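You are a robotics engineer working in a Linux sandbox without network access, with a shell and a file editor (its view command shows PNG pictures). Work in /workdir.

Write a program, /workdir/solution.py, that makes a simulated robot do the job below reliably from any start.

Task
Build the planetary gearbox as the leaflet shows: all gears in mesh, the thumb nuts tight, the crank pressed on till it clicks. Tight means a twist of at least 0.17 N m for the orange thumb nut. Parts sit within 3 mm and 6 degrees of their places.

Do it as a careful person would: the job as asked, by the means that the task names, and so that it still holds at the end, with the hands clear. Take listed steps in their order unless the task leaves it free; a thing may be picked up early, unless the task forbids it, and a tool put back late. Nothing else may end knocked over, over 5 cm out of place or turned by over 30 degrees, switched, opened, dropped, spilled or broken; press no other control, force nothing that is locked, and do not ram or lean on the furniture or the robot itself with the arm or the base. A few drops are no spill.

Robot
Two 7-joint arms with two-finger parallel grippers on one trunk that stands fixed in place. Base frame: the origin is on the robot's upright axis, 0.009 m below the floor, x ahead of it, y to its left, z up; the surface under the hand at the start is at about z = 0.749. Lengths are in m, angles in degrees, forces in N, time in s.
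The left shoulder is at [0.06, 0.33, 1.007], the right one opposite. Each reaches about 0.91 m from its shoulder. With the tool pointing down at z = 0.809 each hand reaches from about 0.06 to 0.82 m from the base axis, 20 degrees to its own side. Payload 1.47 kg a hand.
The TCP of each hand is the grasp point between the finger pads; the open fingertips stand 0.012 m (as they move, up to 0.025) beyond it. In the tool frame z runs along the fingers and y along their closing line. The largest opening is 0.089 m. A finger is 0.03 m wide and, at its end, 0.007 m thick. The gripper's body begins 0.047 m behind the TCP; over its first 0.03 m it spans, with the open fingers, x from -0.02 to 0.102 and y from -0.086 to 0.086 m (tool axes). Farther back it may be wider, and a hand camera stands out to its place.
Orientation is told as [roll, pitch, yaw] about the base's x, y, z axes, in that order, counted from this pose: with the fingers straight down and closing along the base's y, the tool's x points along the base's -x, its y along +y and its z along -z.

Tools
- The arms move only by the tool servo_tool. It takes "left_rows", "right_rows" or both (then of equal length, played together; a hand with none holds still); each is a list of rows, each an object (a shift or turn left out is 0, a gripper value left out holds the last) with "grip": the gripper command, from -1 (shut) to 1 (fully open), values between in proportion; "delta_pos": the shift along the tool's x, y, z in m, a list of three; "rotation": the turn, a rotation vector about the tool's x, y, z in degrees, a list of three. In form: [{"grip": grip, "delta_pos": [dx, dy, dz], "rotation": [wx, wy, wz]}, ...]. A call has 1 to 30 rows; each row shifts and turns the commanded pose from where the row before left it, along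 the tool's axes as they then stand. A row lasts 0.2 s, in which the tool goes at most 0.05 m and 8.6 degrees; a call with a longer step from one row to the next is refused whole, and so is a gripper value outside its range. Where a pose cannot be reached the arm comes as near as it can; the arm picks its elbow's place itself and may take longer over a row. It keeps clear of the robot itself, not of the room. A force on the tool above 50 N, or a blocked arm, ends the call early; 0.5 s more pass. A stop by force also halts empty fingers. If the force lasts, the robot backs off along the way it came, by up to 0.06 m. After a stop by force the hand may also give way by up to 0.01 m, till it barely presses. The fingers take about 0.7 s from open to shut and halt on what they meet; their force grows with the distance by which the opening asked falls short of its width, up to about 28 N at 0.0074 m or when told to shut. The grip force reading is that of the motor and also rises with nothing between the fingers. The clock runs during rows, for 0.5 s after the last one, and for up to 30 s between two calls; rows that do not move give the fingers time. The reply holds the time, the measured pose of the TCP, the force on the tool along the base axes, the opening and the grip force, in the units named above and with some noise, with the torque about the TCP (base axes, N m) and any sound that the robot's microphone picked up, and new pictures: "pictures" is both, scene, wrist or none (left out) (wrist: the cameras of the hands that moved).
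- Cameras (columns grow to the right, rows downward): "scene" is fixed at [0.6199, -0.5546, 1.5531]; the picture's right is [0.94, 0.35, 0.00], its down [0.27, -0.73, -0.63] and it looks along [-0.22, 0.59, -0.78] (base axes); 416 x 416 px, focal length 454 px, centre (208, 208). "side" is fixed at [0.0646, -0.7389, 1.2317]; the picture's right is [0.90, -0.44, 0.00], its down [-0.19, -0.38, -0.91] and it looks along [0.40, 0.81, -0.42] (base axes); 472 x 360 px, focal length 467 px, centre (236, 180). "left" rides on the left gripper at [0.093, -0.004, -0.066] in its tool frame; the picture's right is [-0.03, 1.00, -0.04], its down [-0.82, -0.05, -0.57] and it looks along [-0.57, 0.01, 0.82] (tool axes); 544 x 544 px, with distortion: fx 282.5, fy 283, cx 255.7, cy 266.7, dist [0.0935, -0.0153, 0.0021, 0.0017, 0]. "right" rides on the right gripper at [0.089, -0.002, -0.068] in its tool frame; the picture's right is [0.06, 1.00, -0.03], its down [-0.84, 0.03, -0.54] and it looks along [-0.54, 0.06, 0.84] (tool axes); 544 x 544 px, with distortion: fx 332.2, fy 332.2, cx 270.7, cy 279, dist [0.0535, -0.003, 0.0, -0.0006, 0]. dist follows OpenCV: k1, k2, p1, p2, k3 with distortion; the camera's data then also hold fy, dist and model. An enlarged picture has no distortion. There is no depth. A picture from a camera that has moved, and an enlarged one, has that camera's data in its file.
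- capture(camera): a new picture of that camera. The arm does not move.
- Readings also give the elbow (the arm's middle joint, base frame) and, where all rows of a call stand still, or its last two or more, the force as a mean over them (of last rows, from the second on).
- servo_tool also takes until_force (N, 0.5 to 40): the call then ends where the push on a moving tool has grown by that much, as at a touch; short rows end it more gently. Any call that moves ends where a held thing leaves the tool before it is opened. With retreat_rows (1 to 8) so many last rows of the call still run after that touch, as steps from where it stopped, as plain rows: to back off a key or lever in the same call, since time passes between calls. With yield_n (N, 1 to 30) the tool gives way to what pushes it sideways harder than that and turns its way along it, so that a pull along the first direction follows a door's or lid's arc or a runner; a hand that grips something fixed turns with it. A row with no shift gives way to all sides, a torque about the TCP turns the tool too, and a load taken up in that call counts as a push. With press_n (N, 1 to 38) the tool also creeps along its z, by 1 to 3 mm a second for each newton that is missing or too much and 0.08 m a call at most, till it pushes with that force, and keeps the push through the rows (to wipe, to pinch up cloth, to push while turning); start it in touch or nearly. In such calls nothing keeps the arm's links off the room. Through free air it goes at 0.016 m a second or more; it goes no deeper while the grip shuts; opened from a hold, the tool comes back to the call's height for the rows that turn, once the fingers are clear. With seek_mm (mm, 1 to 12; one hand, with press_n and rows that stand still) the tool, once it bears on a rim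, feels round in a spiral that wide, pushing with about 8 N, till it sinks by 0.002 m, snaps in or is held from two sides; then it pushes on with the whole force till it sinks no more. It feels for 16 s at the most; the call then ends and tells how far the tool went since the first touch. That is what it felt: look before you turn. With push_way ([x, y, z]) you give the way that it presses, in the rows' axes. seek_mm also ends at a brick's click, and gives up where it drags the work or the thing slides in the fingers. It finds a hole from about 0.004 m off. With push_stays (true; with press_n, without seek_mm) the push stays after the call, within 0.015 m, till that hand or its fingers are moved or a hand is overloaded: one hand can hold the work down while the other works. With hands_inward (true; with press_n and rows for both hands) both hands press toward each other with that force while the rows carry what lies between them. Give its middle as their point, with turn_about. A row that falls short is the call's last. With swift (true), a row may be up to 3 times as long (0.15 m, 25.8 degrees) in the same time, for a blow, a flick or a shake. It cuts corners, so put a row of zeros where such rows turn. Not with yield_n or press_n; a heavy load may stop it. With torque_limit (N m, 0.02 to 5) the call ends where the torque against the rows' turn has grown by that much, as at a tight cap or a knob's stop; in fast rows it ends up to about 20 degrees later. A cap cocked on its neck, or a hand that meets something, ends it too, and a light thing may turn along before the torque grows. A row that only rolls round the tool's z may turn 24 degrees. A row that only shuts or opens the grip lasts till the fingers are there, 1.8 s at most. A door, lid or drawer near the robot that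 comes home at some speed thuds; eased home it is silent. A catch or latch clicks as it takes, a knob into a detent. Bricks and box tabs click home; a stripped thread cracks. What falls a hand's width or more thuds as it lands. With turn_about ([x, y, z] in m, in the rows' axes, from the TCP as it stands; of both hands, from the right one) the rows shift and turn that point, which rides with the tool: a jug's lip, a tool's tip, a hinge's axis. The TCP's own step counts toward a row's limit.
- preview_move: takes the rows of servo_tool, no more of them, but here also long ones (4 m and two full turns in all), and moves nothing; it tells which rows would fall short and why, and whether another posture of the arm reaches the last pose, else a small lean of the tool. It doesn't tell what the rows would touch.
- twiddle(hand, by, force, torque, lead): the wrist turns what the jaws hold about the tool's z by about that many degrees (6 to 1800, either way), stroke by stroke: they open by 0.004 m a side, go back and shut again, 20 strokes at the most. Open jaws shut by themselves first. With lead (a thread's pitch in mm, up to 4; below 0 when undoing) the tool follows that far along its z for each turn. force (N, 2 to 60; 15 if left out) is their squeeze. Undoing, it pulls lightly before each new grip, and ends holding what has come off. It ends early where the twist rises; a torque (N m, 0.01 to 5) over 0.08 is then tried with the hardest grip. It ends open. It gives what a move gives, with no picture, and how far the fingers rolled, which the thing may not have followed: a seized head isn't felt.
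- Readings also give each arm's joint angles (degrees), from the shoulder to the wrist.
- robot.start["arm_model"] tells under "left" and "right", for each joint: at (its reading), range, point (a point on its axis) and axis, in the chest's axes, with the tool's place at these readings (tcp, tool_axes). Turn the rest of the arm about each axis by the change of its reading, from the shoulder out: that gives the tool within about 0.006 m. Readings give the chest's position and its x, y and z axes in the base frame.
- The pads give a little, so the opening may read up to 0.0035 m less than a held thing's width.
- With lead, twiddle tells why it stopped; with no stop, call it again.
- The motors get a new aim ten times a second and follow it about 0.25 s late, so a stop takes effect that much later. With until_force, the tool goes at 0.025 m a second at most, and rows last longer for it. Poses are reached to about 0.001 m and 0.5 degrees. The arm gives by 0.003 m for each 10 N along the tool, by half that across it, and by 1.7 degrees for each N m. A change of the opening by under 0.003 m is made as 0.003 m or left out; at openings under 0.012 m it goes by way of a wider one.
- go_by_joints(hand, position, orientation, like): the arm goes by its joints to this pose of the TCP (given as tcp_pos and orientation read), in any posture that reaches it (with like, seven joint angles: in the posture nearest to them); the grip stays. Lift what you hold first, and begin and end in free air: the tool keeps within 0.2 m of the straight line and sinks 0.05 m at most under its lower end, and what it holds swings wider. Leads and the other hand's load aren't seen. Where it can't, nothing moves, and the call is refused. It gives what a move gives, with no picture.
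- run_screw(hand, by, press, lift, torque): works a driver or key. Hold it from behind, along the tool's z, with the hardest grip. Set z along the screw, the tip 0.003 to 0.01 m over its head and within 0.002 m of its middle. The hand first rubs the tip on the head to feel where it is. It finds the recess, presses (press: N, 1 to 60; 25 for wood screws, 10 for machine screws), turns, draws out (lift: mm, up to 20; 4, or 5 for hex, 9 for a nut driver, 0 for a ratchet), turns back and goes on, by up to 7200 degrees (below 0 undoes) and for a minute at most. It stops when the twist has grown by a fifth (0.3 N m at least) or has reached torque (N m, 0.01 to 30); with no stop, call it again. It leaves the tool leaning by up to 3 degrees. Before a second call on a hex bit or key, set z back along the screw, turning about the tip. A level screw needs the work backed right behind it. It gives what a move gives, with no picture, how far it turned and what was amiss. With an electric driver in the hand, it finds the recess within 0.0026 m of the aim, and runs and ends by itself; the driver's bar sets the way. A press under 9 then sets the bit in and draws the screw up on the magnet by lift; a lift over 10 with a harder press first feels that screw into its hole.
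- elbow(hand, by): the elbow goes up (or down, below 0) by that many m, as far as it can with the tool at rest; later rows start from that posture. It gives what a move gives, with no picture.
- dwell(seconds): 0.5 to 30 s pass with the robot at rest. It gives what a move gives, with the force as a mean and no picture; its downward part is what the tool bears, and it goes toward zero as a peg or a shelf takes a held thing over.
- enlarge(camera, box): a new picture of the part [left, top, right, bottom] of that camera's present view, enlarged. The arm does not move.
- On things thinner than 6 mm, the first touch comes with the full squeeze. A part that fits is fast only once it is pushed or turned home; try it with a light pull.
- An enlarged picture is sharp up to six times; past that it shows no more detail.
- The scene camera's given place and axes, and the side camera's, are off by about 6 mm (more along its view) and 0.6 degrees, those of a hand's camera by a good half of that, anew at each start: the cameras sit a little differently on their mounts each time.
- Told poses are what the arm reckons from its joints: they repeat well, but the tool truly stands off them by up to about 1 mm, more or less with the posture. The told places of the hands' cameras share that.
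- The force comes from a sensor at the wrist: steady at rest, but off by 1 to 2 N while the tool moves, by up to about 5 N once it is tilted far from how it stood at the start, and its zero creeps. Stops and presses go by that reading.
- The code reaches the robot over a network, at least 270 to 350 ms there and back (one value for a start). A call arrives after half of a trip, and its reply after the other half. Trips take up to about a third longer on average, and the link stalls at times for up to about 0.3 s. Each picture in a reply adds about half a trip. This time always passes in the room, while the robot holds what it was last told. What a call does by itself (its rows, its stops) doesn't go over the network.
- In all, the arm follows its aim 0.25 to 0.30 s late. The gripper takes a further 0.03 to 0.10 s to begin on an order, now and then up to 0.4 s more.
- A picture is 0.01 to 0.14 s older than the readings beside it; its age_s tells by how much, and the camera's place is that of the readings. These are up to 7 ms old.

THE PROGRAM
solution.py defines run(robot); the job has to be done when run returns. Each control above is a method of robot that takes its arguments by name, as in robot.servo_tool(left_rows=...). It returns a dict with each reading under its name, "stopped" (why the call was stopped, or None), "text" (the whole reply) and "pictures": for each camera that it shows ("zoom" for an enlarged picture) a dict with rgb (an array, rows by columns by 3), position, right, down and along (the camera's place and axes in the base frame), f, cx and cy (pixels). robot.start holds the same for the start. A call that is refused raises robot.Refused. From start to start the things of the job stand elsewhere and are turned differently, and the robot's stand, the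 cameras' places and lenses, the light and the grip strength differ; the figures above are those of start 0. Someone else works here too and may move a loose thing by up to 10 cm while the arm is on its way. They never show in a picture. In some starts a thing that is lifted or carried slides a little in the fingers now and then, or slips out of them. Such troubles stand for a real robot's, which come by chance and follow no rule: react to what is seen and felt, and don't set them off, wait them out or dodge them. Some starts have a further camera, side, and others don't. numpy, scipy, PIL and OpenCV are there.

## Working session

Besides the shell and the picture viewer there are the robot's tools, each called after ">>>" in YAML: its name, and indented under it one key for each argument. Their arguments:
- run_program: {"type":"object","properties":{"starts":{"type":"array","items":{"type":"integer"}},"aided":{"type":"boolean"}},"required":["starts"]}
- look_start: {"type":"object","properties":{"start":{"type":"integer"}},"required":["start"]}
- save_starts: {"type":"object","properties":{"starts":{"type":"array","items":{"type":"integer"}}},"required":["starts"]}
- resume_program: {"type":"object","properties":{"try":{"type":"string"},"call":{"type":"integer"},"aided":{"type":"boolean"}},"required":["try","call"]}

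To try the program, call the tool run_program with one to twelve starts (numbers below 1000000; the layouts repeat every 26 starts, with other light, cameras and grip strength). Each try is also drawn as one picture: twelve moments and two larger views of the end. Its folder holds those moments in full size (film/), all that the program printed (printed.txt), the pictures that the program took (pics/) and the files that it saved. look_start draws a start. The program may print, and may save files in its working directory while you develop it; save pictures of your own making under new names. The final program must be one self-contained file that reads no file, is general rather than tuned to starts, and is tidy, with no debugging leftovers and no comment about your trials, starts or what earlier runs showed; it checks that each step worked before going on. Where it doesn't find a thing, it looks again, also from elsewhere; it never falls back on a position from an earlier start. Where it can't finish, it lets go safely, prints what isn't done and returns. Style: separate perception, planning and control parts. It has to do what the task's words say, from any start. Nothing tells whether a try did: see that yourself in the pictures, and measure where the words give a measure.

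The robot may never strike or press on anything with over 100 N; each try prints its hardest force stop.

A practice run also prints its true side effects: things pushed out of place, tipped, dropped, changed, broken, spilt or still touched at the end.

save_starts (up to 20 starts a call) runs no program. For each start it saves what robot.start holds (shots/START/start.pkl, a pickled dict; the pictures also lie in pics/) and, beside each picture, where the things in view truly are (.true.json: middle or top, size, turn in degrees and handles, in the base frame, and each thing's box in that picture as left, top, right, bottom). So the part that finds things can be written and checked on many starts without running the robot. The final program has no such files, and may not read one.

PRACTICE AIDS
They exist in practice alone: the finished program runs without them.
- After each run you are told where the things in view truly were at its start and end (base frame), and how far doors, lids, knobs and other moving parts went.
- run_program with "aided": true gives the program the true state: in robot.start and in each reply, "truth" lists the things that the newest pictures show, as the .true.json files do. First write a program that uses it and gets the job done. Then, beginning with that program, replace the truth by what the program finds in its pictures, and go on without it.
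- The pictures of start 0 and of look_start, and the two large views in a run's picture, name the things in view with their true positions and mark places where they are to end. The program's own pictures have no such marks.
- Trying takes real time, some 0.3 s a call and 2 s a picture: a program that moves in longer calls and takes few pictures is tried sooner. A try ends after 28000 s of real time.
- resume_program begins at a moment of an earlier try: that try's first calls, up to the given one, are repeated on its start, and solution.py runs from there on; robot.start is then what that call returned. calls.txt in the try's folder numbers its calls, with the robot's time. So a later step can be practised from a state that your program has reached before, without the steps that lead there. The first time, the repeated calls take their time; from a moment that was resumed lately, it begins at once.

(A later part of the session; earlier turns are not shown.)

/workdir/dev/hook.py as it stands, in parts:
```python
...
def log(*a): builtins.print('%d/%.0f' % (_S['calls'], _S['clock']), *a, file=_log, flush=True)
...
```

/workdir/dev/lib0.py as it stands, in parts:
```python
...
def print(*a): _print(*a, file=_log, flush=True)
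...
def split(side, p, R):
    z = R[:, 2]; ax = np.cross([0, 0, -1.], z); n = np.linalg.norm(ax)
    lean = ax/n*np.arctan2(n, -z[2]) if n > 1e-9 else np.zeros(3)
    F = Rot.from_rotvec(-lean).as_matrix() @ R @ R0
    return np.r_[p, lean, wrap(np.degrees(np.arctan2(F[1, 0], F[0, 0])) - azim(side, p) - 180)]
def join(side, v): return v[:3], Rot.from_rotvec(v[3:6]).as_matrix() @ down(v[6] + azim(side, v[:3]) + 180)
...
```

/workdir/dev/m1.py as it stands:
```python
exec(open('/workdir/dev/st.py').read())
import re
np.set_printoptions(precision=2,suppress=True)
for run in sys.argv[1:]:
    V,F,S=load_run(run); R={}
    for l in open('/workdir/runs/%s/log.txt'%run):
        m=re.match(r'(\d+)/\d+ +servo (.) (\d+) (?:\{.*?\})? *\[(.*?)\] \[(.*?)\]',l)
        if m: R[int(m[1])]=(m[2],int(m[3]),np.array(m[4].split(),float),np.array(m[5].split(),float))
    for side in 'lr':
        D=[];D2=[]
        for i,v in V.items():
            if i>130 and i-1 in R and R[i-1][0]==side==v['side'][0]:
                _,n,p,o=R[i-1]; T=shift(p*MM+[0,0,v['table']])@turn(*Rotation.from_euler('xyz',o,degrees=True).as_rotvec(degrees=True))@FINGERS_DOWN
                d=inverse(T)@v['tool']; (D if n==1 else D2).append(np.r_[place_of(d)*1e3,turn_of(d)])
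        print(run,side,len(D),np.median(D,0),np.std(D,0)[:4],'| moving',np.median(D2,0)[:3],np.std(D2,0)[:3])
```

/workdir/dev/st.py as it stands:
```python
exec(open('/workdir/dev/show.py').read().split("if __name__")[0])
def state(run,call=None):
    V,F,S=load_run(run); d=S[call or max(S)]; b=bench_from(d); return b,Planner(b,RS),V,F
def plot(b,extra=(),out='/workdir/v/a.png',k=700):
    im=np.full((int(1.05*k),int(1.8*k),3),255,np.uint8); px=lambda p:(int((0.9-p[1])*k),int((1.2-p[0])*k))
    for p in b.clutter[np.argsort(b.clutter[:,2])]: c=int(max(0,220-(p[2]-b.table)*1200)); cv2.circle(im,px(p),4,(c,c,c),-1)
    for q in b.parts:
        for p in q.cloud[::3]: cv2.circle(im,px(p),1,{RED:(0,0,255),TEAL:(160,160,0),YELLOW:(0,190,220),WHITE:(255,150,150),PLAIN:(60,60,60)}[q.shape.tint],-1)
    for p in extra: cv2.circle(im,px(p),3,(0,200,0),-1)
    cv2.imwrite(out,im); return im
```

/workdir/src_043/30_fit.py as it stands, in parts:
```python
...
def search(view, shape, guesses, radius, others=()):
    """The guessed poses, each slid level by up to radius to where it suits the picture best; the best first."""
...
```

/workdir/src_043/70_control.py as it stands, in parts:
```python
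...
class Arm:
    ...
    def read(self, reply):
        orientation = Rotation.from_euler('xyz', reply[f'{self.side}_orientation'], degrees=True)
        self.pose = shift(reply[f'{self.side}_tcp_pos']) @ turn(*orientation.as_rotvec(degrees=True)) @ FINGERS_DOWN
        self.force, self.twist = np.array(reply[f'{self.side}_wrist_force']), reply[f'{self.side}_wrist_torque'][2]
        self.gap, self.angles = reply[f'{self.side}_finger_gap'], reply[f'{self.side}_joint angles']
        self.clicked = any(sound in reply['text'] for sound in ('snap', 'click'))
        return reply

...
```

```bash
cd /workdir && grep -l crack runs/04[23]*/log.txt; cat > dev/R2 <<'EOF'
#!/usr/bin/env python3
import sys,glob,re,numpy as np
for d in sorted(glob.glob('/workdir/runs/%s*'%sys.argv[1]),key=lambda d:int(d.split('start')[1])):
    t=open(d+'/log.txt').read()
    for seg in re.split(r'\n(?=\d+/\d+ INSERT)',t)[1:]:
        L=seg.split('\n'); tr=[]
        for i,l in enumerate(L):
            if 'SUNK' in l:
                m=re.search(r'\} \[(.*?)\] \[(.*?)\]',L[i-1]); tr.append((np.array(m[1].split(),float),float(m[2].split()[2]),float(l.split()[-1])))
        if len(tr)>1:
            a=np.radians(tr[0][1]); X=np.array([-np.cos(a),-np.sin(a)]); Y=np.array([-np.sin(a),np.cos(a)])
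            print(d.split('start')[-1],seg.split('/')[0],re.search(r'seat:(.*?)\[',seg)[1][-7:],re.search(r'servo (.)',seg)[1],'%.0f'%tr[0][1],' '.join('(%.1f,%.1f)%.1f'%((p-tr[0][0])[:2]@X,(p-tr[0][0])[:2]@Y,s) for p,y,s in tr).replace('(0.0,0.0)','').replace('(-0.0,0.0)','').replace('(0.0,-0.0)','').replace('(-0.0,-0.0)',''))
EOF
chmod +x dev/R2; dev/R2 043; python3 dev/m1.py 043_start38 043_start23; grep -h " CAL " runs/043_start{23,38,26,27,29}/log.txt
```

```text
19 457 bridge r -96 16.9 (1.1,1.8)18.7 (-0.8,-0.8)0.1
19 523 umb nut r -141 7.4 (0.5,0.0)7.9 (-0.4,0.2)5.3
20 451 spacer l 172 34.1 (1.3,0.3)35.4 (-0.3,-0.1)-1.4
23 157 carrier l -136 4.4 (0.4,-0.0)4.6 (-0.2,-1.1)4.5 (-0.6,-1.1)-0.5
23 434 spacer l -75 35.7 (-0.9,1.4)37.0 (0.6,-0.7)35.6 (0.4,0.4)35.8 (-1.7,-0.0)37.6 (-0.2,1.4)36.9 (-2.9,-1.0)37.8 (0.6,-1.1)36.6 (-3.8,0.8)38.6
23 513 spacer l -135 35.2 (0.1,0.9)36.4 (-0.9,-0.6)35.9 (-0.2,-0.1)0.4
23 579 bridge l -135 5.8 (-2.1,1.4)0.6
26 161 carrier l 132 4.5 (0.3,-0.1)5.4 (-0.9,-0.3)-0.0
26 385 spacer r -168 35.0 (0.1,0.1)34.9 (-1.2,0.0)0.3
26 454 bridge r -108 17.6 (-0.2,0.5)17.3 (-0.2,-0.3)16.2 (-0.8,-0.9)17.4 (-0.1,0.4)17.5 (-0.8,-0.5)-0.1
27 172 carrier l 119 4.6 (0.3,0.6)4.9 (-0.7,0.4)4.9 (-0.9,-0.4)-0.6
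27 385 et gear r -101 2.3 (0.5,0.2)3.8 (-0.3,-0.6)-0.3
27 434 spacer r 119 36.7 (0.7,-0.3)0.9
27 575 umb nut r -76 7.8 (0.6,1.3)8.9 (-0.2,-0.5)5.0
28 403 un gear l 176 15.3 (1.1,0.1)-0.3
29 160 carrier l 168 17.5 (0.3,-0.4)6.2 (0.2,-0.2)5.9 (-0.5,-1.2)5.6 (1.6,0.2)6.2 (0.2,-1.3)5.5 (0.0,-0.8)5.0 (-1.5,-1.5)0.3
29 576 umb nut r -28 7.7 (-0.6,-0.6)4.7
31 347 et gear l 154 2.9 (1.3,0.5)3.8 (-0.9,0.3)-1.3
32 335 et gear l 137 3.4 (0.0,-1.3)3.2 (-0.8,0.5)-0.4
38 170 carrier l 100 4.7 (-0.6,0.8)0.1
38 382 et gear l 141 3.2 (0.3,-0.7)3.5 (-0.2,-0.2)-0.8
38 512 bridge l 100 2.7 (-0.4,0.7)1.2
38 625 umb nut r -158 8.1 (1.8,-0.1)9.8 (-0.2,-0.4)8.0 (1.3,-0.6)9.5 (0.4,0.8)8.8 (2.6,-1.2)9.4 (-0.4,0.2)7.9 (0.6,-1.8)9.4 (2.2,1.1)9.4
59 421 spacer r -55 34.9 (-1.0,0.6)35.1 (-0.4,-0.8)-0.3
043_start38 l 26 [ 0.04 -0.32 -0.09  0.13  0.07 -0.02] [0.17 0.13 0.18 0.04] | moving [ 0.06 -0.33  0.02] [0.44 0.47 0.22]
043_start38 r 22 [ 0.16 -0.41  0.63  0.08  0.09 -0.02] [0.17 0.2  0.19 0.05] | moving [ 0.02 -0.36  0.36] [0.41 0.37 0.43]
043_start23 l 47 [-0.37  0.11 -0.29 -0.17 -0.1  -0.02] [0.17 0.22 0.17 0.07] | moving [-0.32  0.24 -0.25] [0.35 0.35 0.33]
043_start23 r 8 [-0.08  0.09 -0.26 -0.17 -0.12 -0.02] [0.15 0.11 0.1  0.09] | moving [-0.41 -0.   -0.2 ] [0.49 0.41 0.33]
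93/124 CAL 8 [-1.4 -1.1  0.7] [0.3, 0.09, -0.14] [508.27, 25.8, 741.3] scatter 0.67
111/157 CAL 8 [-1.1  0.6  3.9] [-0.23, -0.46, 0.02] [507.76, 25.73, 740.7] scatter 1.20
101/135 CAL 8 [ 0.3 -1.8  1.2] [-0.54, -0.21, -0.25] [392.47, 69.65, 739.84] scatter 0.87
119/168 CAL 8 [ 3.7  3.2 -2.5] [-0.17, -0.16, 0.04] [458.52, 60.71, 740.49] scatter 0.69
86/115 CAL 8 [ 2.5  2.  -3.6] [-0.25, -0.01, 0.24] [481.36, -102.55, 733.5] scatter 0.59
103/147 CAL 8 [-0.4  1.4  0.4] [0.03, 0.52, 0.19] [359.33, -85.5, 733.91] scatter 0.86
106/142 CAL 8 [ 3.1  0.5 -2.4] [0.18, -0.06, 0.21] [468.78, -127.4, 733.22] scatter 0.64
123/175 CAL 8 [-2.8  1.6  1.1] [0.31, -0.17, 0.11] [431.8, -38.83, 731.94] scatter 1.02
98/158 CAL 8 [ 1.2 -2.2 -2.3] [-0.11, 0.43, -0.15] [306.2, 146.85, 735.29] scatter 0.80
115/195 CAL 7 [3.1 1.2 9.6] [0.26, -0.19, 0.27] [329.74, -246.68, 734.45] scatter 0.63
```

```bash
cd /workdir && ls && wc -l src/*.py && cat src/70_control.py
```

```text
dev
pics
runs
shots
solution.py
src
src_034
src_043
src_old
start0
v
   116 src/10_geometry.py
   252 src/20_models.py
   270 src/30_fit.py
   264 src/40_survey.py
    73 src/50_reach.py
   252 src/60_plan.py
   113 src/65_leaflet.py
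   262 src/70_control.py
   242 src/75_scout.py
   298 src/80_job.py
  2142 total
# ----------------------------------------------------------------------------------------------------------------
# Control: one arm with its gripper and camera
# ----------------------------------------------------------------------------------------------------------------

TOUCH, CREEP = 2.2, 1.2 * MM  # the force that counts as a touch, and the row's length while feeling for it


class Setback(Exception):
    """A step didn't go as planned; it may be tried anew."""


# held is the part's pose in the tool frame, refuge a pose on the bench in which it can be set down.
Load = namedtuple('Load', 'part held width refuge')


def camera_pose(picture):
    pose = shift(picture['position'])
    axes = np.transpose([picture[axis] for axis in ('right', 'down', 'along')])
    pose[:3, :3] = Rotation.from_matrix(axes).as_matrix()
    return pose


def grip_row(gap):
    return {'grip': float(min(2 * gap / FULL_GAP - 1, 1))}


def rows_along(start, poses):
    """The rows through some poses, and the pose in which they truly end, for the robot rounds each row."""
    rows = []
    for pose in poses:
        step = inverse(start) @ pose
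        move, rotation = place_of(step).round(4), turn_of(step).round(2)
        rows.append({'delta_pos': move.tolist(), 'rotation': rotation.tolist()})
        start = start @ shift(move) @ turn(*rotation)
    return rows, start


class Arm:
    """aim is the commanded pose, from which each row starts, and pose the measured one."""

    def __init__(self, robot, side):
        self.robot, self.side = robot, side
        start = robot.start
        self.reach = Reach(start['chest position'] + np.array(start['arm_model'][side]['point'][0]))
        self.outward = np.sign(self.reach.shoulder[1])
        self.pose = self.force = self.twist = self.gap = self.clicked = self.angles = None
        self.lens = start['pictures'][side]
        self.mount = np.mean([self.read_mount() for _ in range(4)], axis=0)
        self.mount_error = np.eye(4)
        self.aim = self.pose
        self.table = None
        self.load = None

    @property
    def height(self):
        return self.pose[2, 3]

    @property
    def holding(self):
        return self.load is not None and self.gap > self.load.width - 4 * MM

    @property
    def is_wound_up(self):
        """Whether the upper arm or the wrist has rolled far round. The arm then reaches less and is less true."""
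        return abs(self.angles[2]) > 55 or abs(self.angles[4]) > 100

    def check_load(self):
        if self.load and not self.holding:
            raise Setback(f'the {self.load.part.shape.name} has left the fingers')

    def read(self, reply):
        orientation = Rotation.from_euler('xyz', reply[f'{self.side}_orientation'], degrees=True)
        self.pose = shift(reply[f'{self.side}_tcp_pos']) @ turn(*orientation.as_rotvec(degrees=True)) @ FINGERS_DOWN
        self.force, self.twist = np.array(reply[f'{self.side}_wrist_force']), reply[f'{self.side}_wrist_torque'][2]
        self.gap, self.angles = reply[f'{self.side}_finger_gap'], reply[f'{self.side}_joint angles']
        self.clicked = any(sound in reply['text'] for sound in ('snap', 'click'))
        return reply

    def send(self, rows, **options):
        return self.read(self.robot.servo_tool(**{f'{self.side}_rows': rows}, **options))

    def read_mount(self):
        """The camera's pose on the hand, as told by one reading at rest."""
        reply = self.send([{'delta_pos': [0, 0, 0]}], pictures='wrist')
        return inverse(self.pose) @ camera_pose(reply['pictures'][self.side])

    def follow(self, poses, gap=None, **options):
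        """Sets the fingers if asked, and goes through the poses, one to a row. Tells whether it got to the last."""
        for first in range(0, len(poses), 29):
            rows, end = rows_along(self.aim, poses[first:first + 29])
            reply = self.send(rows if gap is None else [grip_row(gap), *rows], **options)
            lag = inverse(end) @ self.pose
            is_short = length(place_of(lag)) > 3 * MM or length(turn_of(lag)) > 1
            if reply['stopped'] or (is_short and 'out of reach' in reply['text']):
                self.aim = self.pose
                self.check_load()
                return False
            share = np.clip(length(place_of(lag)) / (8 * MM), 0.1, 1) * (length(self.force) < TOUCH)
            self.aim = end @ shift(share * place_of(lag)) @ turn(*share * turn_of(lag))
            self.check_load()
        return True

    def move(self, *goals, step=ROW_SHIFT, **options):
        legs = itertools.pairwise([self.aim, *goals])
        return self.follow([pose for leg in legs for pose in self.reach.line(*leg, step)], **options)

    def roll(self, start, angle, **options):
        """Goes to a pose close by and rolls round the tool's axis from there."""
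        angles = np.linspace(0, angle, int(np.ceil(abs(angle) / 23)) + 1)
        return self.follow([start @ turn(z=stage) for stage in angles], **options)

    def lower(self, goal, force=TOUCH, step=CREEP):
        """Goes down to a pose, or till something pushes back. Tells whether it got there."""
        arrived = self.move(goal, step=step, until_force=force)
        if not arrived:
            self.aim = raised(goal, self.height - goal[2, 3])
        return arrived

    def sink(self, goal, beyond=2.5 * MM):
        """Eases down to a pose and a little beyond, giving way to a push from the side, till it gets no further.
        Tells how far above the pose it ends."""
        below = raised(goal, -beyond)
        for _ in range(15):
            before = self.height
            if self.lower(below) or not goal[2, 3] + 1 * MM < self.height < before - 0.3 * MM:
                break
            below = shift(0.15 * MM * self.force * [1, 1, 0]) @ below
        return self.height - goal[2, 3]

    def press(self, force):
        """Pushes straight down till something clicks or the force is reached. Under load the arm would swing away
        from its shoulder and tilt, so each step aims against that."""
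        start, inward, sunk = self.aim, -toward(self.reach.bearing(place_of(self.pose))), 0.0
        for _ in range(25):
            before, step = self.height, min(4 * MM, (force + 2.5 - self.force[2]) * 0.35 * MM)
            aside = 0.4 * max(step - sunk - 1 * MM, 0) * inward
            aside += 0.15 * MM * self.force + 0.5 * (place_of(start) - place_of(self.pose))
            righted = turn(*0.7 * turn_of(start @ inverse(self.pose))) @ self.aim
            went = self.follow([placed(righted, place_of(self.aim) + np.r_[aside[:2], -step])])
            sunk = before - self.height
            if not went or self.clicked or self.force[2] > force:
                return

    def unwind_to(self, pose):
        """Goes by the joints to a pose straight ahead of the shoulder, and so into the posture with the elbow up."""
        orientation = Rotation.from_matrix((pose @ FINGERS_DOWN)[:3, :3]).as_euler('xyz', degrees=True)
        try:
            self.read(self.robot.go_by_joints(hand=self.side, position=place_of(pose).tolist(),
                                              orientation=orientation.tolist(), like=[0, 20, 0, 85, 0, 35, 0]))
        except self.robot.Refused:
            self.read(self.robot.elbow(hand=self.side, by=0.2))
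        self.aim = self.pose

    def back_off(self, goal, **options):
        """Leaves a contact for a pose close by. The robot halts a move as the contact ends, so it is asked again."""
        return any(self.move(goal, step=8 * MM, **options) for _ in range(3))

    def open_to(self, gap):
        if abs(gap - self.gap) > 2 * MM or self.load:
            self.send([grip_row(gap)])
        self.load = None

    def shut(self):
        self.send([grip_row(0)])

    def boxes(self):
        """The hand and what it holds as boxes in the tool frame."""
        boxes = hand_boxes(round(self.gap, 3))
        if self.load:
            corners = apply(self.load.held, self.load.part.shape.corners)
            boxes = np.concatenate([boxes, [[corners.min(axis=0), corners.max(axis=0)]]])
        return boxes

    def look(self, point=None, radius=None):
        """A view of all that the camera sees, or of a ball about a point."""
        size = np.array(self.lens['rgb'].shape[1::-1])
        centre, half = size / 2, size.min() / 2
        if point is not None:
            local = apply(inverse(self.pose @ self.mount @ self.mount_error), point)
            slope = local[:2] / max(local[2], 0.02)
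            bulge = np.polyval([self.lens['dist'][1], self.lens['dist'][0], 1], min(slope @ slope, 1))
            half = np.clip(self.lens['f'] * bulge * radius / max(local[2], 0.02), half / 6, half)
            centre = np.clip([self.lens['cx'], self.lens['cy']] + self.lens['f'] * bulge * slope, half, size - half)
        box = np.clip(np.r_[centre - half, centre + half], 0, np.r_[size, size])
        picture = self.robot.enlarge(camera=self.side, box=box.tolist())['pictures']['zoom']
        told = camera_pose(picture)
        self.pose = told @ inverse(self.mount)
        return View(picture['rgb'], told @ self.mount_error, picture['f'], (picture['cx'], picture['cy']),
                    Part(hand_shape(round(self.gap / MM)), self.pose))


# ----------------------------------------------------------------------------------------------------------------
# Control: the two arms, of which one works while the other waits at its side
# ----------------------------------------------------------------------------------------------------------------

ALOFT = 1.12


class Crew:
    def __init__(self, robot):
        self.bench = Bench()
        self.arms = [Arm(robot, side) for side in ('left', 'right')]
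        self.planner = Planner(self.bench, [arm.reach for arm in self.arms])
        self.arm = None

    def park(self, arm):
        self.go_aloft(arm, hand_pose([0.3, 0.5 * arm.outward, ALOFT], 150 * arm.outward))

    def go_aloft(self, arm, pose):
        """Takes an arm to a pose above everything, drawing it in as it rises."""
        for _ in range(3):
            point, stage = place_of(arm.aim), arm.reach.coordinates(arm.aim)
            drawn_in = point - max(0.0, arm.reach.distance(point) - 0.57) * toward(arm.reach.bearing(point))
            stage[:6] = *drawn_in[:2], ALOFT, *arm.reach.coordinates(pose)[3:6]
            way_up = [raised(arm.aim, max(0.0, ALOFT - 0.24 - point[2])), arm.reach.pose_at(stage)]
            if arm.move(*(way_up if point[2] < ALOFT - 0.02 else ()), pose):
                return
        raise Setback('an arm stopped on its way up')

    def call(self, reach):
        """Makes the arm with this reach the working one."""
        arm = next(arm for arm in self.arms if arm.reach is reach)
        if self.arm not in (None, arm):
            self.park(self.arm)
        if arm.table is not None:
            self.bench.set_table(arm.table)
        self.arm = arm
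        return arm

    def fail(self, pose, reason):
        self.planner.failures.append((self.arm.reach, pose))
        raise Setback(reason)

    def unwind(self):
        ahead = hand_pose([0.66, self.arm.reach.shoulder[1], ALOFT], 180, 40)
        self.go_aloft(self.arm, ahead)
        self.arm.unwind_to(shift([0.09, 0, 0.03]) @ ahead)

    def go(self, pose):
        """Takes the hand to a pose by a clear route. An arm that winds up on the way is unwound and sent again,
        unless it has got there with a load."""
        arm = self.arm
        for last_try in (False, True):
            went = arm.move(*self.planner.route(arm.reach, arm.aim, pose, arm.boxes(), arm.load and arm.load.part))
            if last_try or not arm.is_wound_up or (went and arm.load):
                break
            self.unwind()
        if not went:
            self.fail(pose, 'the arm stopped on its way')

    def go_to_look(self, point, radius, like):
        """Takes the camera to where it sees a ball well, the hand turned much like a given pose, and looks."""
        arm = self.arm
        poses = self.planner.viewpoints(arm.reach, arm.mount, point, radius, like, arm.boxes(),
                                        arm.load and arm.load.part)
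        pose = next(poses, None)
        if pose is None:
            self.fail(like, 'there is no place to look from')
        self.go(pose)
        return arm.look(point, radius)
```

```bash
cd /workdir && cat src/65_leaflet.py && cat src/75_scout.py
```

```text
# ----------------------------------------------------------------------------------------------------------------
# Planning: the leaflet
# ----------------------------------------------------------------------------------------------------------------

class Seat:
    """Where a part goes: over a point of its host. The heights are those of the part's foot above the bench: at
    entry it meets its pin, at catch it has to be pressed or screwed on, below release the fingers would be in the
    way, and at height it is home. pin is the shape to aim by, if not the host; yaw tells how to turn the part."""

    def __init__(self, bench, shape, host, at, entry, height, catch=None, release=None, pin=None, yaw=None):
        self.bench, self.shape, self.host, self.at, self.pin = bench, shape, host, np.r_[at, 0] * MM, pin
        self.entry, self.height = entry * MM, height * MM
        self.catch, self.release = (catch or height) * MM, (release or height) * MM
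        self.yaw = yaw or (lambda seat: yaw_of(host.pose))
        self.transfer, self.is_fast, self.checks = None, False, 0

    def at_height(self, height):
        return np.r_[apply(self.host.pose, self.at)[:2], self.bench.table + height]

    @property
    def point(self):
        return self.at_height(self.height)

    @property
    def guide(self):
        return Part(self.pin, shift(self.at_height(self.entry - self.pin.height))) if self.pin else self.host

    @property
    def hover(self):
        """The height at which a held part is clear of the studs and doesn't hide its pin."""
        return max(STUD_TOP * MM + 0.02, self.entry + 0.03)

    def goals(self):
        return [level(self.at_height(self.release), self.yaw(self) + angle)
                for angle in range(0, 360, self.shape.period % 360 or 15)]

    def yaw_near(self, yaw):
        """The turn of the part that fits and is nearest to a given one."""
        if self.shape in (BEARING, SPACER, NUT, CRANK):
            return yaw
        return yaw + wrap(self.yaw(self) - yaw, self.shape.period)

    def way_in(self, yaw, start):
        """The poses through which the part goes down from a height. A planet's teeth have next to no room at the
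        ring's wall, so it dips into the ring a little nearer to the middle."""
        inward = 1.2 * MM * toward(heading(self.bench.base.middle - self.point))
        points, dip = [self.at_height(start)], 33 * MM
        if self.shape is PLANET and start > dip + 2 * MM:
            points = [points[0] + inward, self.at_height(dip) + inward, self.at_height(dip - 0.5 * MM)]
        return [level(point, yaw) for point in (*points, self.at_height(self.release))]

    def nudges(self):
        """The small changes of aim to try, one after the other, till the part goes in."""
        twist = np.degrees(1 * MM / self.shape.footprint) if self.shape.period in (30, 120) else 0
        return [np.eye(4)] + [level(radius * MM * toward(angle), side * twist)
                              for radius, angles in ((1.0, (0, 180, 90, 270)), (1.8, (45, 225, 135, 315)))
                              for angle, side in zip(angles, (1, -1, -0.5, 0.5))]

    def holds(self, part):
        """Whether a part is home. What is asked of it eases toward the job's limits as it is worked on again."""
        miss, yaw, eased = place_of(part.pose) - self.point, yaw_of(part.pose), min(self.checks, 3)
        return (length(miss[:2]) < 4 * MM and -3 * MM < miss[2] < (1 + 0.4 * eased) * MM
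                and tilt_of(part.pose) < 3 + eased
                and (self.shape not in (RING, BRIDGE) or abs(self.yaw_near(yaw) - yaw) < 4))

    def has_caught(self, part):
        """Whether a part sits on the pin and has yet to be pressed or screwed home."""
        miss = place_of(part.pose) - self.point
        return (self.catch > self.height and length(miss[:2]) < 5 * MM and tilt_of(part.pose) < 25
                and -3 * MM < miss[2] < self.catch - self.height + 2 * MM)

    def occupant(self):
        return next((part for part in self.bench.loose(self.shape) if self.holds(part) or self.has_caught(part)), None)


def planet_yaw(seat):
    """The turn that puts a planet's tooth into a gap of the ring, which has three times as many."""
    ring = seat.bench.fitted(RING)[0].pose
    direction = heading(seat.point - place_of(ring))
    return direction + 3 * (yaw_of(ring) - direction)


def sun_yaw(seat):
    """The turn that gives the sun a gap for each planet's nearest tooth."""
    yaws = [15 + 2 * heading(planet.middle - seat.point) - yaw_of(planet.pose) for planet in seat.bench.fitted(PLANET)]
    return heading(sum(toward(12 * yaw) for yaw in yaws)) / 12


def leaflet(bench):
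    """The seats in the leaflet's order."""
    base, shaft_top = bench.base, 80.2
    pins, studs = ([polar(radius, angle) for angle in THIRDS] for radius in (PLANET_CIRCLE, STUD_CIRCLE))
    yield Seat(bench, BEARING, base, AXIS, PIN_TOP, 14.3, catch=38, pin=PIN)
    yield Seat(bench, CARRIER, base, AXIS, PIN_TOP, 15.3, pin=PIN)
    carrier = bench.fitted(CARRIER)[0]
    yield from (Seat(bench, BEARING, carrier, pin, 34.2, 24.6, catch=31) for pin in pins)
    yield Seat(bench, RING, base, AXIS, STUD_TOP, 14.2)
    for bearing in [bearing for bearing in bench.fitted(BEARING) if bearing.host is carrier]:
        yield Seat(bench, PLANET, bearing, AXIS, 38.2, 26.1, yaw=planet_yaw)
    yield Seat(bench, SUN, base, AXIS, PIN_TOP, 24, pin=PIN, yaw=sun_yaw)
    sun = bench.fitted(SUN)[0]
    yield from (Seat(bench, SPACER, base, stud, STUD_TOP, 38.2, pin=STUD) for stud in studs)
    yield Seat(bench, BRIDGE, base, AXIS, shaft_top, 56.1)
    yield Seat(bench, BEARING, sun, AXIS, shaft_top, 60.1, catch=78, release=65, pin=PIN)
    yield from (Seat(bench, NUT, base, stud, STUD_TOP, 65.3, catch=71, pin=STUD) for stud in studs)
    yield Seat(bench, CRANK, sun, AXIS, shaft_top, 70.1, catch=71.1, pin=PIN)


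def next_seat(bench):
    """The first seat that is not filled, or None if the gearbox is built."""
    return next(itertools.islice(leaflet(bench), len(bench.built), None), None)


# ----------------------------------------------------------------------------------------------------------------
# The job: finding things
# ----------------------------------------------------------------------------------------------------------------

SURE, LIKELY = 0.55, 0.45  # the scores from which a fit is believed: of a new part, and of one that is expected

# How far a held part may be from where it is thought to be: three shifts and three turns in the tool's axes.
AS_GRASPED = np.array([0.6 * MM, 0.6 * MM, 0.2 * MM, 0.3, 0.3, 4])
AS_CARRIED = np.array([0.2 * MM, 0.4 * MM, 1.5 * MM, 0.3, 2, 2])
AS_SLID = np.array([1.5 * MM, 1 * MM, 5 * MM, 1, 10, 6])

# Sets of turns and leans of the hand for looking round a spot; each search takes the next set.
SIDES = (((-110, 0), (0, 20), (0, 0), (110, 0)), ((-120, 0), (0, 0), (120, 0)),
         ((-140, 0), (-50, 0), (50, 0), (140, 20)))


class Scout(Crew):
    def __init__(self, robot):
        super().__init__(robot)
        self.sides = itertools.cycle(SIDES)

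    def stations(self):
        return [(arm, hand_pose([x, y * arm.outward, ALOFT], 180, lean)) for arm in self.arms
                for x, y, lean in ((0.4, 0.13, 20), (0.62, 0.13, 35), (0.62, 0.4, 35), (0.4, 0.4, 20))]

    def scan(self, view, tumbled, wanted=None):
        """Looks closely at each patch that may be a missing part. Gives the parts found with their views."""
        bench, found = self.bench, []
        plan = PlanView(view, bench.table)

        def is_in_the_open(patch):
            return bench.margin(patch.middle) > -0.3 and not (tumbled and bench.is_screened(view.eye, patch.middle))

        for tint in (PLAIN, TEAL, YELLOW, RED, WHITE):
            if not any(shape.tint == tint for shape in bench.missing()):
                continue
            for patch in sorted(plan.patches(tint, bench.parts), key=lambda patch: -patch.radius):
                shapes = [shape for shape in bench.missing() if could_be(patch, shape)]
                if shapes and (wanted or is_in_the_open)(patch):
                    close = self.arm.look(patch.middle, 1.25 * patch.radius + 0.025)
                    shape, fit = identify(close, patch, shapes, bench.table, tumbled, bench.near(patch.middle, 0.1))
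                    if fit.score > SURE and bench.add(Part(shape, fit.pose)):
                        found.append((self.arm, bench.parts[-1], close))
        return found

    def survey_from(self, pose, eyes):
        """Scans the part of the bench that is nearer to this station than to the others. Gives a view, the points
        that two views side by side have shown, and the parts found."""
        arm, bench, views = self.arm, self.bench, []
        for side in (-0.025, 0.025):
            self.go_aloft(arm, shift(side * (pose @ arm.mount)[:3, 0]) @ pose)
            views.append(arm.look())
        points, eye = stereo_points(*views), place_of(pose @ arm.mount)
        if bench.table is None:
            bench.table = commonest_height(points) - 5 * MM

        def is_near_and_low(patch):
            heights = points[length((points - patch.middle)[:, :2]) < patch.radius + 0.01, 2] - bench.table
            return (length(eye - patch.middle) < length(eyes - patch.middle).min() + 0.03
                    and len(heights) > 5 and np.median(heights) < 0.04)

        return views[0], points, self.scan(views[1], False, is_near_and_low)

    def survey(self):
        """Finds the kit and the clutter, and how the cameras sit on the hands."""
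        bench, stations, clouds, found = self.bench, self.stations(), [], []
        eyes = np.array([place_of(pose @ arm.mount) for arm, pose in stations])
        for arm in self.arms:
            self.park(arm)
        for arm, pose in stations:
            self.call(arm.reach)
            view, points, parts = self.survey_from(pose, eyes)
            clouds.append((arm, view, points))
            found += parts
        if not bench.all(BEARING):
            raise Setback('the bearings are nowhere to be seen')
        bench.take_stock(np.vstack([points for _, _, points in clouds]))
        for arm in sorted(self.arms, key=lambda arm: arm is not self.arm):
            self.calibrate(self.call(arm.reach))
        self.call(self.arm.reach)
        for arm, part, view in found:
            view.camera = view.camera @ arm.mount_error
            guess = raised(part.pose, bench.table - part.bottom)
            fit = locate(view, part.shape, [guess], 15 * MM, resting(0.1 * MM, 0 if part.upright else 5))
            part.pose = fit.pose if fit.score > SURE else guess
        self.search_all_over(tumbled=False)
        if not bench.all(BASE):
            raise Setback('the base is nowhere to be seen')
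        bench.take_stock(np.vstack([apply(view.camera @ arm.mount_error @ inverse(view.camera), points)
                                    for arm, view, points in clouds]))

    def calibrate(self, arm):
        """Finds how the camera sits on the hand, and the bench's height, by looking at a bearing from all sides."""
        work = (self.bench.all(BASE) + self.bench.parts)[0].middle
        marks = sorted(self.bench.all(BEARING),
                       key=lambda part: abs(arm.reach.distance(part.middle) - 0.52) + length(part.middle - work) / 3)
        for mark, tolerance in zip(itertools.cycle(marks), (1.3, 1.5, 1.8, 2.2, 3, 3)):
            views, points = [], []
            for tool in self.planner.round_trip(arm.reach, arm.mount, mark.middle, arm.boxes()):
                self.go(tool)
                view = arm.look(mark.middle, 0.03)
                fit = locate(view, BEARING, [mark.pose], 16 * MM, resting(0.02))
                if fit.score > SURE:
                    views.append(view)
                    points.append(place_of(fit.pose))
            if len(views) >= 6:
                error, place, scatter = calibrate(views, points)
                if scatter < tolerance:
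                    arm.mount_error, arm.table = error, place[2]
                    return
        raise Setback('a camera could not be calibrated')

    def search_all_over(self, tumbled):
        """Looks for the missing parts from one station after the other."""
        for arm, pose in sorted(self.stations(), key=lambda station: station[0] is not self.arm):
            if self.bench.missing():
                self.go_aloft(self.call(arm.reach), pose)
                self.scan(arm.look(), tumbled)

    def look_round(self, spot, radius, sides):
        """Views of a ball from one side after the other, by the nearer arm, as long as a part is missing."""
        reach = min(self.planner.reaches, key=lambda reach: reach.distance(spot) - 0.1 * (reach is self.arm.reach))
        for yaw, lean in sides:
            if self.bench.missing():
                self.call(reach)
                yield self.go_to_look(spot, radius, hand_pose(0, reach.bearing(spot) + 180 + yaw, lean))

    def search_gearbox(self):
        """Looks for the missing parts on and in the gearbox."""
        bench = self.bench
        views = list(self.look_round(bench.base.middle, 0.115, next(self.sides)))
        self.find_gears()
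        for shape in bench.missing():
            known = bench.near(bench.base.middle, 0.2)
            for point in likely_places(views, shape, known, bench.base):
                fit = fit_freely(views, shape, all_attitudes(shape, point), known)
                if fit.score > SURE and bench.add(Part(shape, right_way_up(shape, fit.pose))):
                    break

    def search(self):
        """Looks for the missing parts: round where they were last seen or else round the gearbox, then all over."""
        bench = self.bench
        spots, bench.last_seen = bench.last_seen or [place_of(bench.base.pose)], []
        if bench.missing() and length(spots - place_of(bench.base.pose)).min() < BASE.footprint + 0.03:
            self.search_gearbox()
        for spot in spots:
            for _ in self.look_round(spot, 0.15, next(self.sides)[::-1]):
                self.scan(self.arm.look(), tumbled=True)
        self.search_all_over(tumbled=True)

    def neighbours(self, part, *left_out):
        """What may hide a part: the things round it and what the hand holds."""
        load = self.arm.load
        held = [Part(load.part.shape, self.arm.pose @ load.held)] if load else []
        return held + [other for other in self.bench.near(part.middle, 0.1, part)
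                       if other not in (load and load.part, *left_out)]

    def refit(self, view, part, radius, turns=False):
        """Moves a part to where a view shows it, if that is near where it was. Tells whether it is."""
        guesses = all_turns(part.shape, part.pose) if turns else [part.pose]
        fit = locate(view, part.shape, guesses, radius, resting(0.1 * MM, 0 if part.upright else 3),
                     self.neighbours(part))
        if fit.score > LIKELY:
            moved = self.bench.base if part is self.bench.landmark else part
            self.bench.put(moved, nearest_alike(part.shape, fit.pose, part.pose) @ inverse(part.pose) @ moved.pose)
        return fit.score > LIKELY

    def find_part(self, part, like):
        """Measures a loose part from close by."""
        view = self.go_to_look(part.middle, part.shape.radius + 12 * MM, like)
        if part is self.bench.base:
            self.find_gearbox()
        elif not (self.refit(view, part, 8 * MM, tilt_of(part.pose) < 5) or self.refit(view, part, 15 * MM, True)):
            self.bench.lose(part, part.middle)
            raise Setback(f'the {part.shape.name} is not where it was')

    def find_gearbox(self):
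        """Measures how the gearbox stands, from where the hand is or else from further off. Gives the view."""
        bench = self.bench
        view = self.arm.look(bench.base.middle, 0.105)
        for yaw in (0, 90, -90, 90):
            if view.frames(bench.landmark.cloud).mean() < 0.6 or yaw:
                view = self.go_to_look(bench.base.middle, 0.105, self.arm.aim)
            if self.refit(view, bench.landmark, 15 * MM, True):
                return view
            self.refit(self.go_to_look(bench.base.middle, 0.16, turn(z=yaw) @ self.arm.aim), bench.landmark, 0.11, True)
        raise Setback('the gearbox is not where it was')

    def find_gears(self):
        """Measures how the gearbox stands and how its open gears are turned."""
        bench, view = self.bench, self.find_gearbox()
        if not bench.fitted(SUN):
            for part in bench.fitted(CARRIER) + bench.fitted(PLANET):
                self.refit(view, part, 4 * MM, True)

    def find_pin(self, seat):
        """Measures the pin of a seat from close by, where it can be seen."""
        guide = seat.guide
        view = self.arm.look(seat.at_height(seat.entry - 5 * MM), 0.022)
        fit = locate_nearby(view, guide, self.neighbours(guide, seat.host))
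        if fit.score > SURE:
            self.bench.put(seat.host, shift(place_of(fit.pose) - place_of(guide.pose)) @ seat.host.pose)

    def find_load(self, spread=AS_CARRIED):
        """Measures how the part sits in the fingers. Depth is poorly seen, so only a move across the view counts."""
        arm = self.arm
        shape, axes, expected = arm.load.part.shape, arm.pose[:3, :3], arm.pose @ arm.load.held
        view = arm.look(apply(expected, shape.middle), shape.radius + 10 * MM)
        others = self.bench.near(place_of(expected), 0.2, arm.load.part)
        fit = refine([view], shape, expected, spread, axes=axes, others=others, radius=2 * MM)
        if fit.score < 0.7:
            pivot = shift(apply(arm.pose, (fingertip(arm.gap) - 4 * MM) * UP))
            guesses = [raised(pivot @ turn(*angle * axes[:, 1]) @ inverse(pivot) @ expected, -drop * MM)
                       for angle, drop in itertools.product((-14, -7, 0, 7, 14), (0, 3, 6))]
            slid = max((refine([view], shape, rough.pose, AS_SLID, expected, axes, others)
                        for rough in search(view, shape, guesses, 6 * MM, others)[:3]), key=lambda fit: fit.score)
            fit = slid if slid.score > fit.score + 0.1 else fit
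        if fit.score < LIKELY:
            raise Setback(f'the {shape.name} sits badly in the fingers')
        pose = nearest_alike(shape, fit.pose, expected)
        if view.apparent_move(shape, expected, pose) > 0.25 * MM:
            arm.load = arm.load._replace(held=inverse(arm.pose) @ pose)

    def inspect(self, part):
        """Measures the place, height and tilt of a part that was just let go, from two sides at least."""
        arm, radius = self.arm, part.shape.radius + 10 * MM
        views = [arm.look(part.middle, radius)]
        for yaw in (0, 60, -120):
            views.append(self.go_to_look(part.middle, radius, turn(z=yaw) @ arm.aim))
            others, fits = self.neighbours(part), []
            for rise in (0, -2 * MM, 2 * MM):
                guesses = all_turns(part.shape, level(place_of(part.pose) + rise * UP, yaw_of(part.pose)))
                guess = search(views[-1], part.shape, guesses, (10 if yaw else 4) * MM, others)[0].pose
                fits.append(refine(views[-2:], part.shape, guess, resting(0.01, 3), others=others, radius=2 * MM))
            fit = max(fits, key=lambda fit: fit.score)
            if fit.score > LIKELY:
                part.pose = nearest_alike(part.shape, fit.pose, part.pose)
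                return
        self.bench.lose(part, part.middle)
        raise Setback(f'the {part.shape.name} is not where it was put')
```

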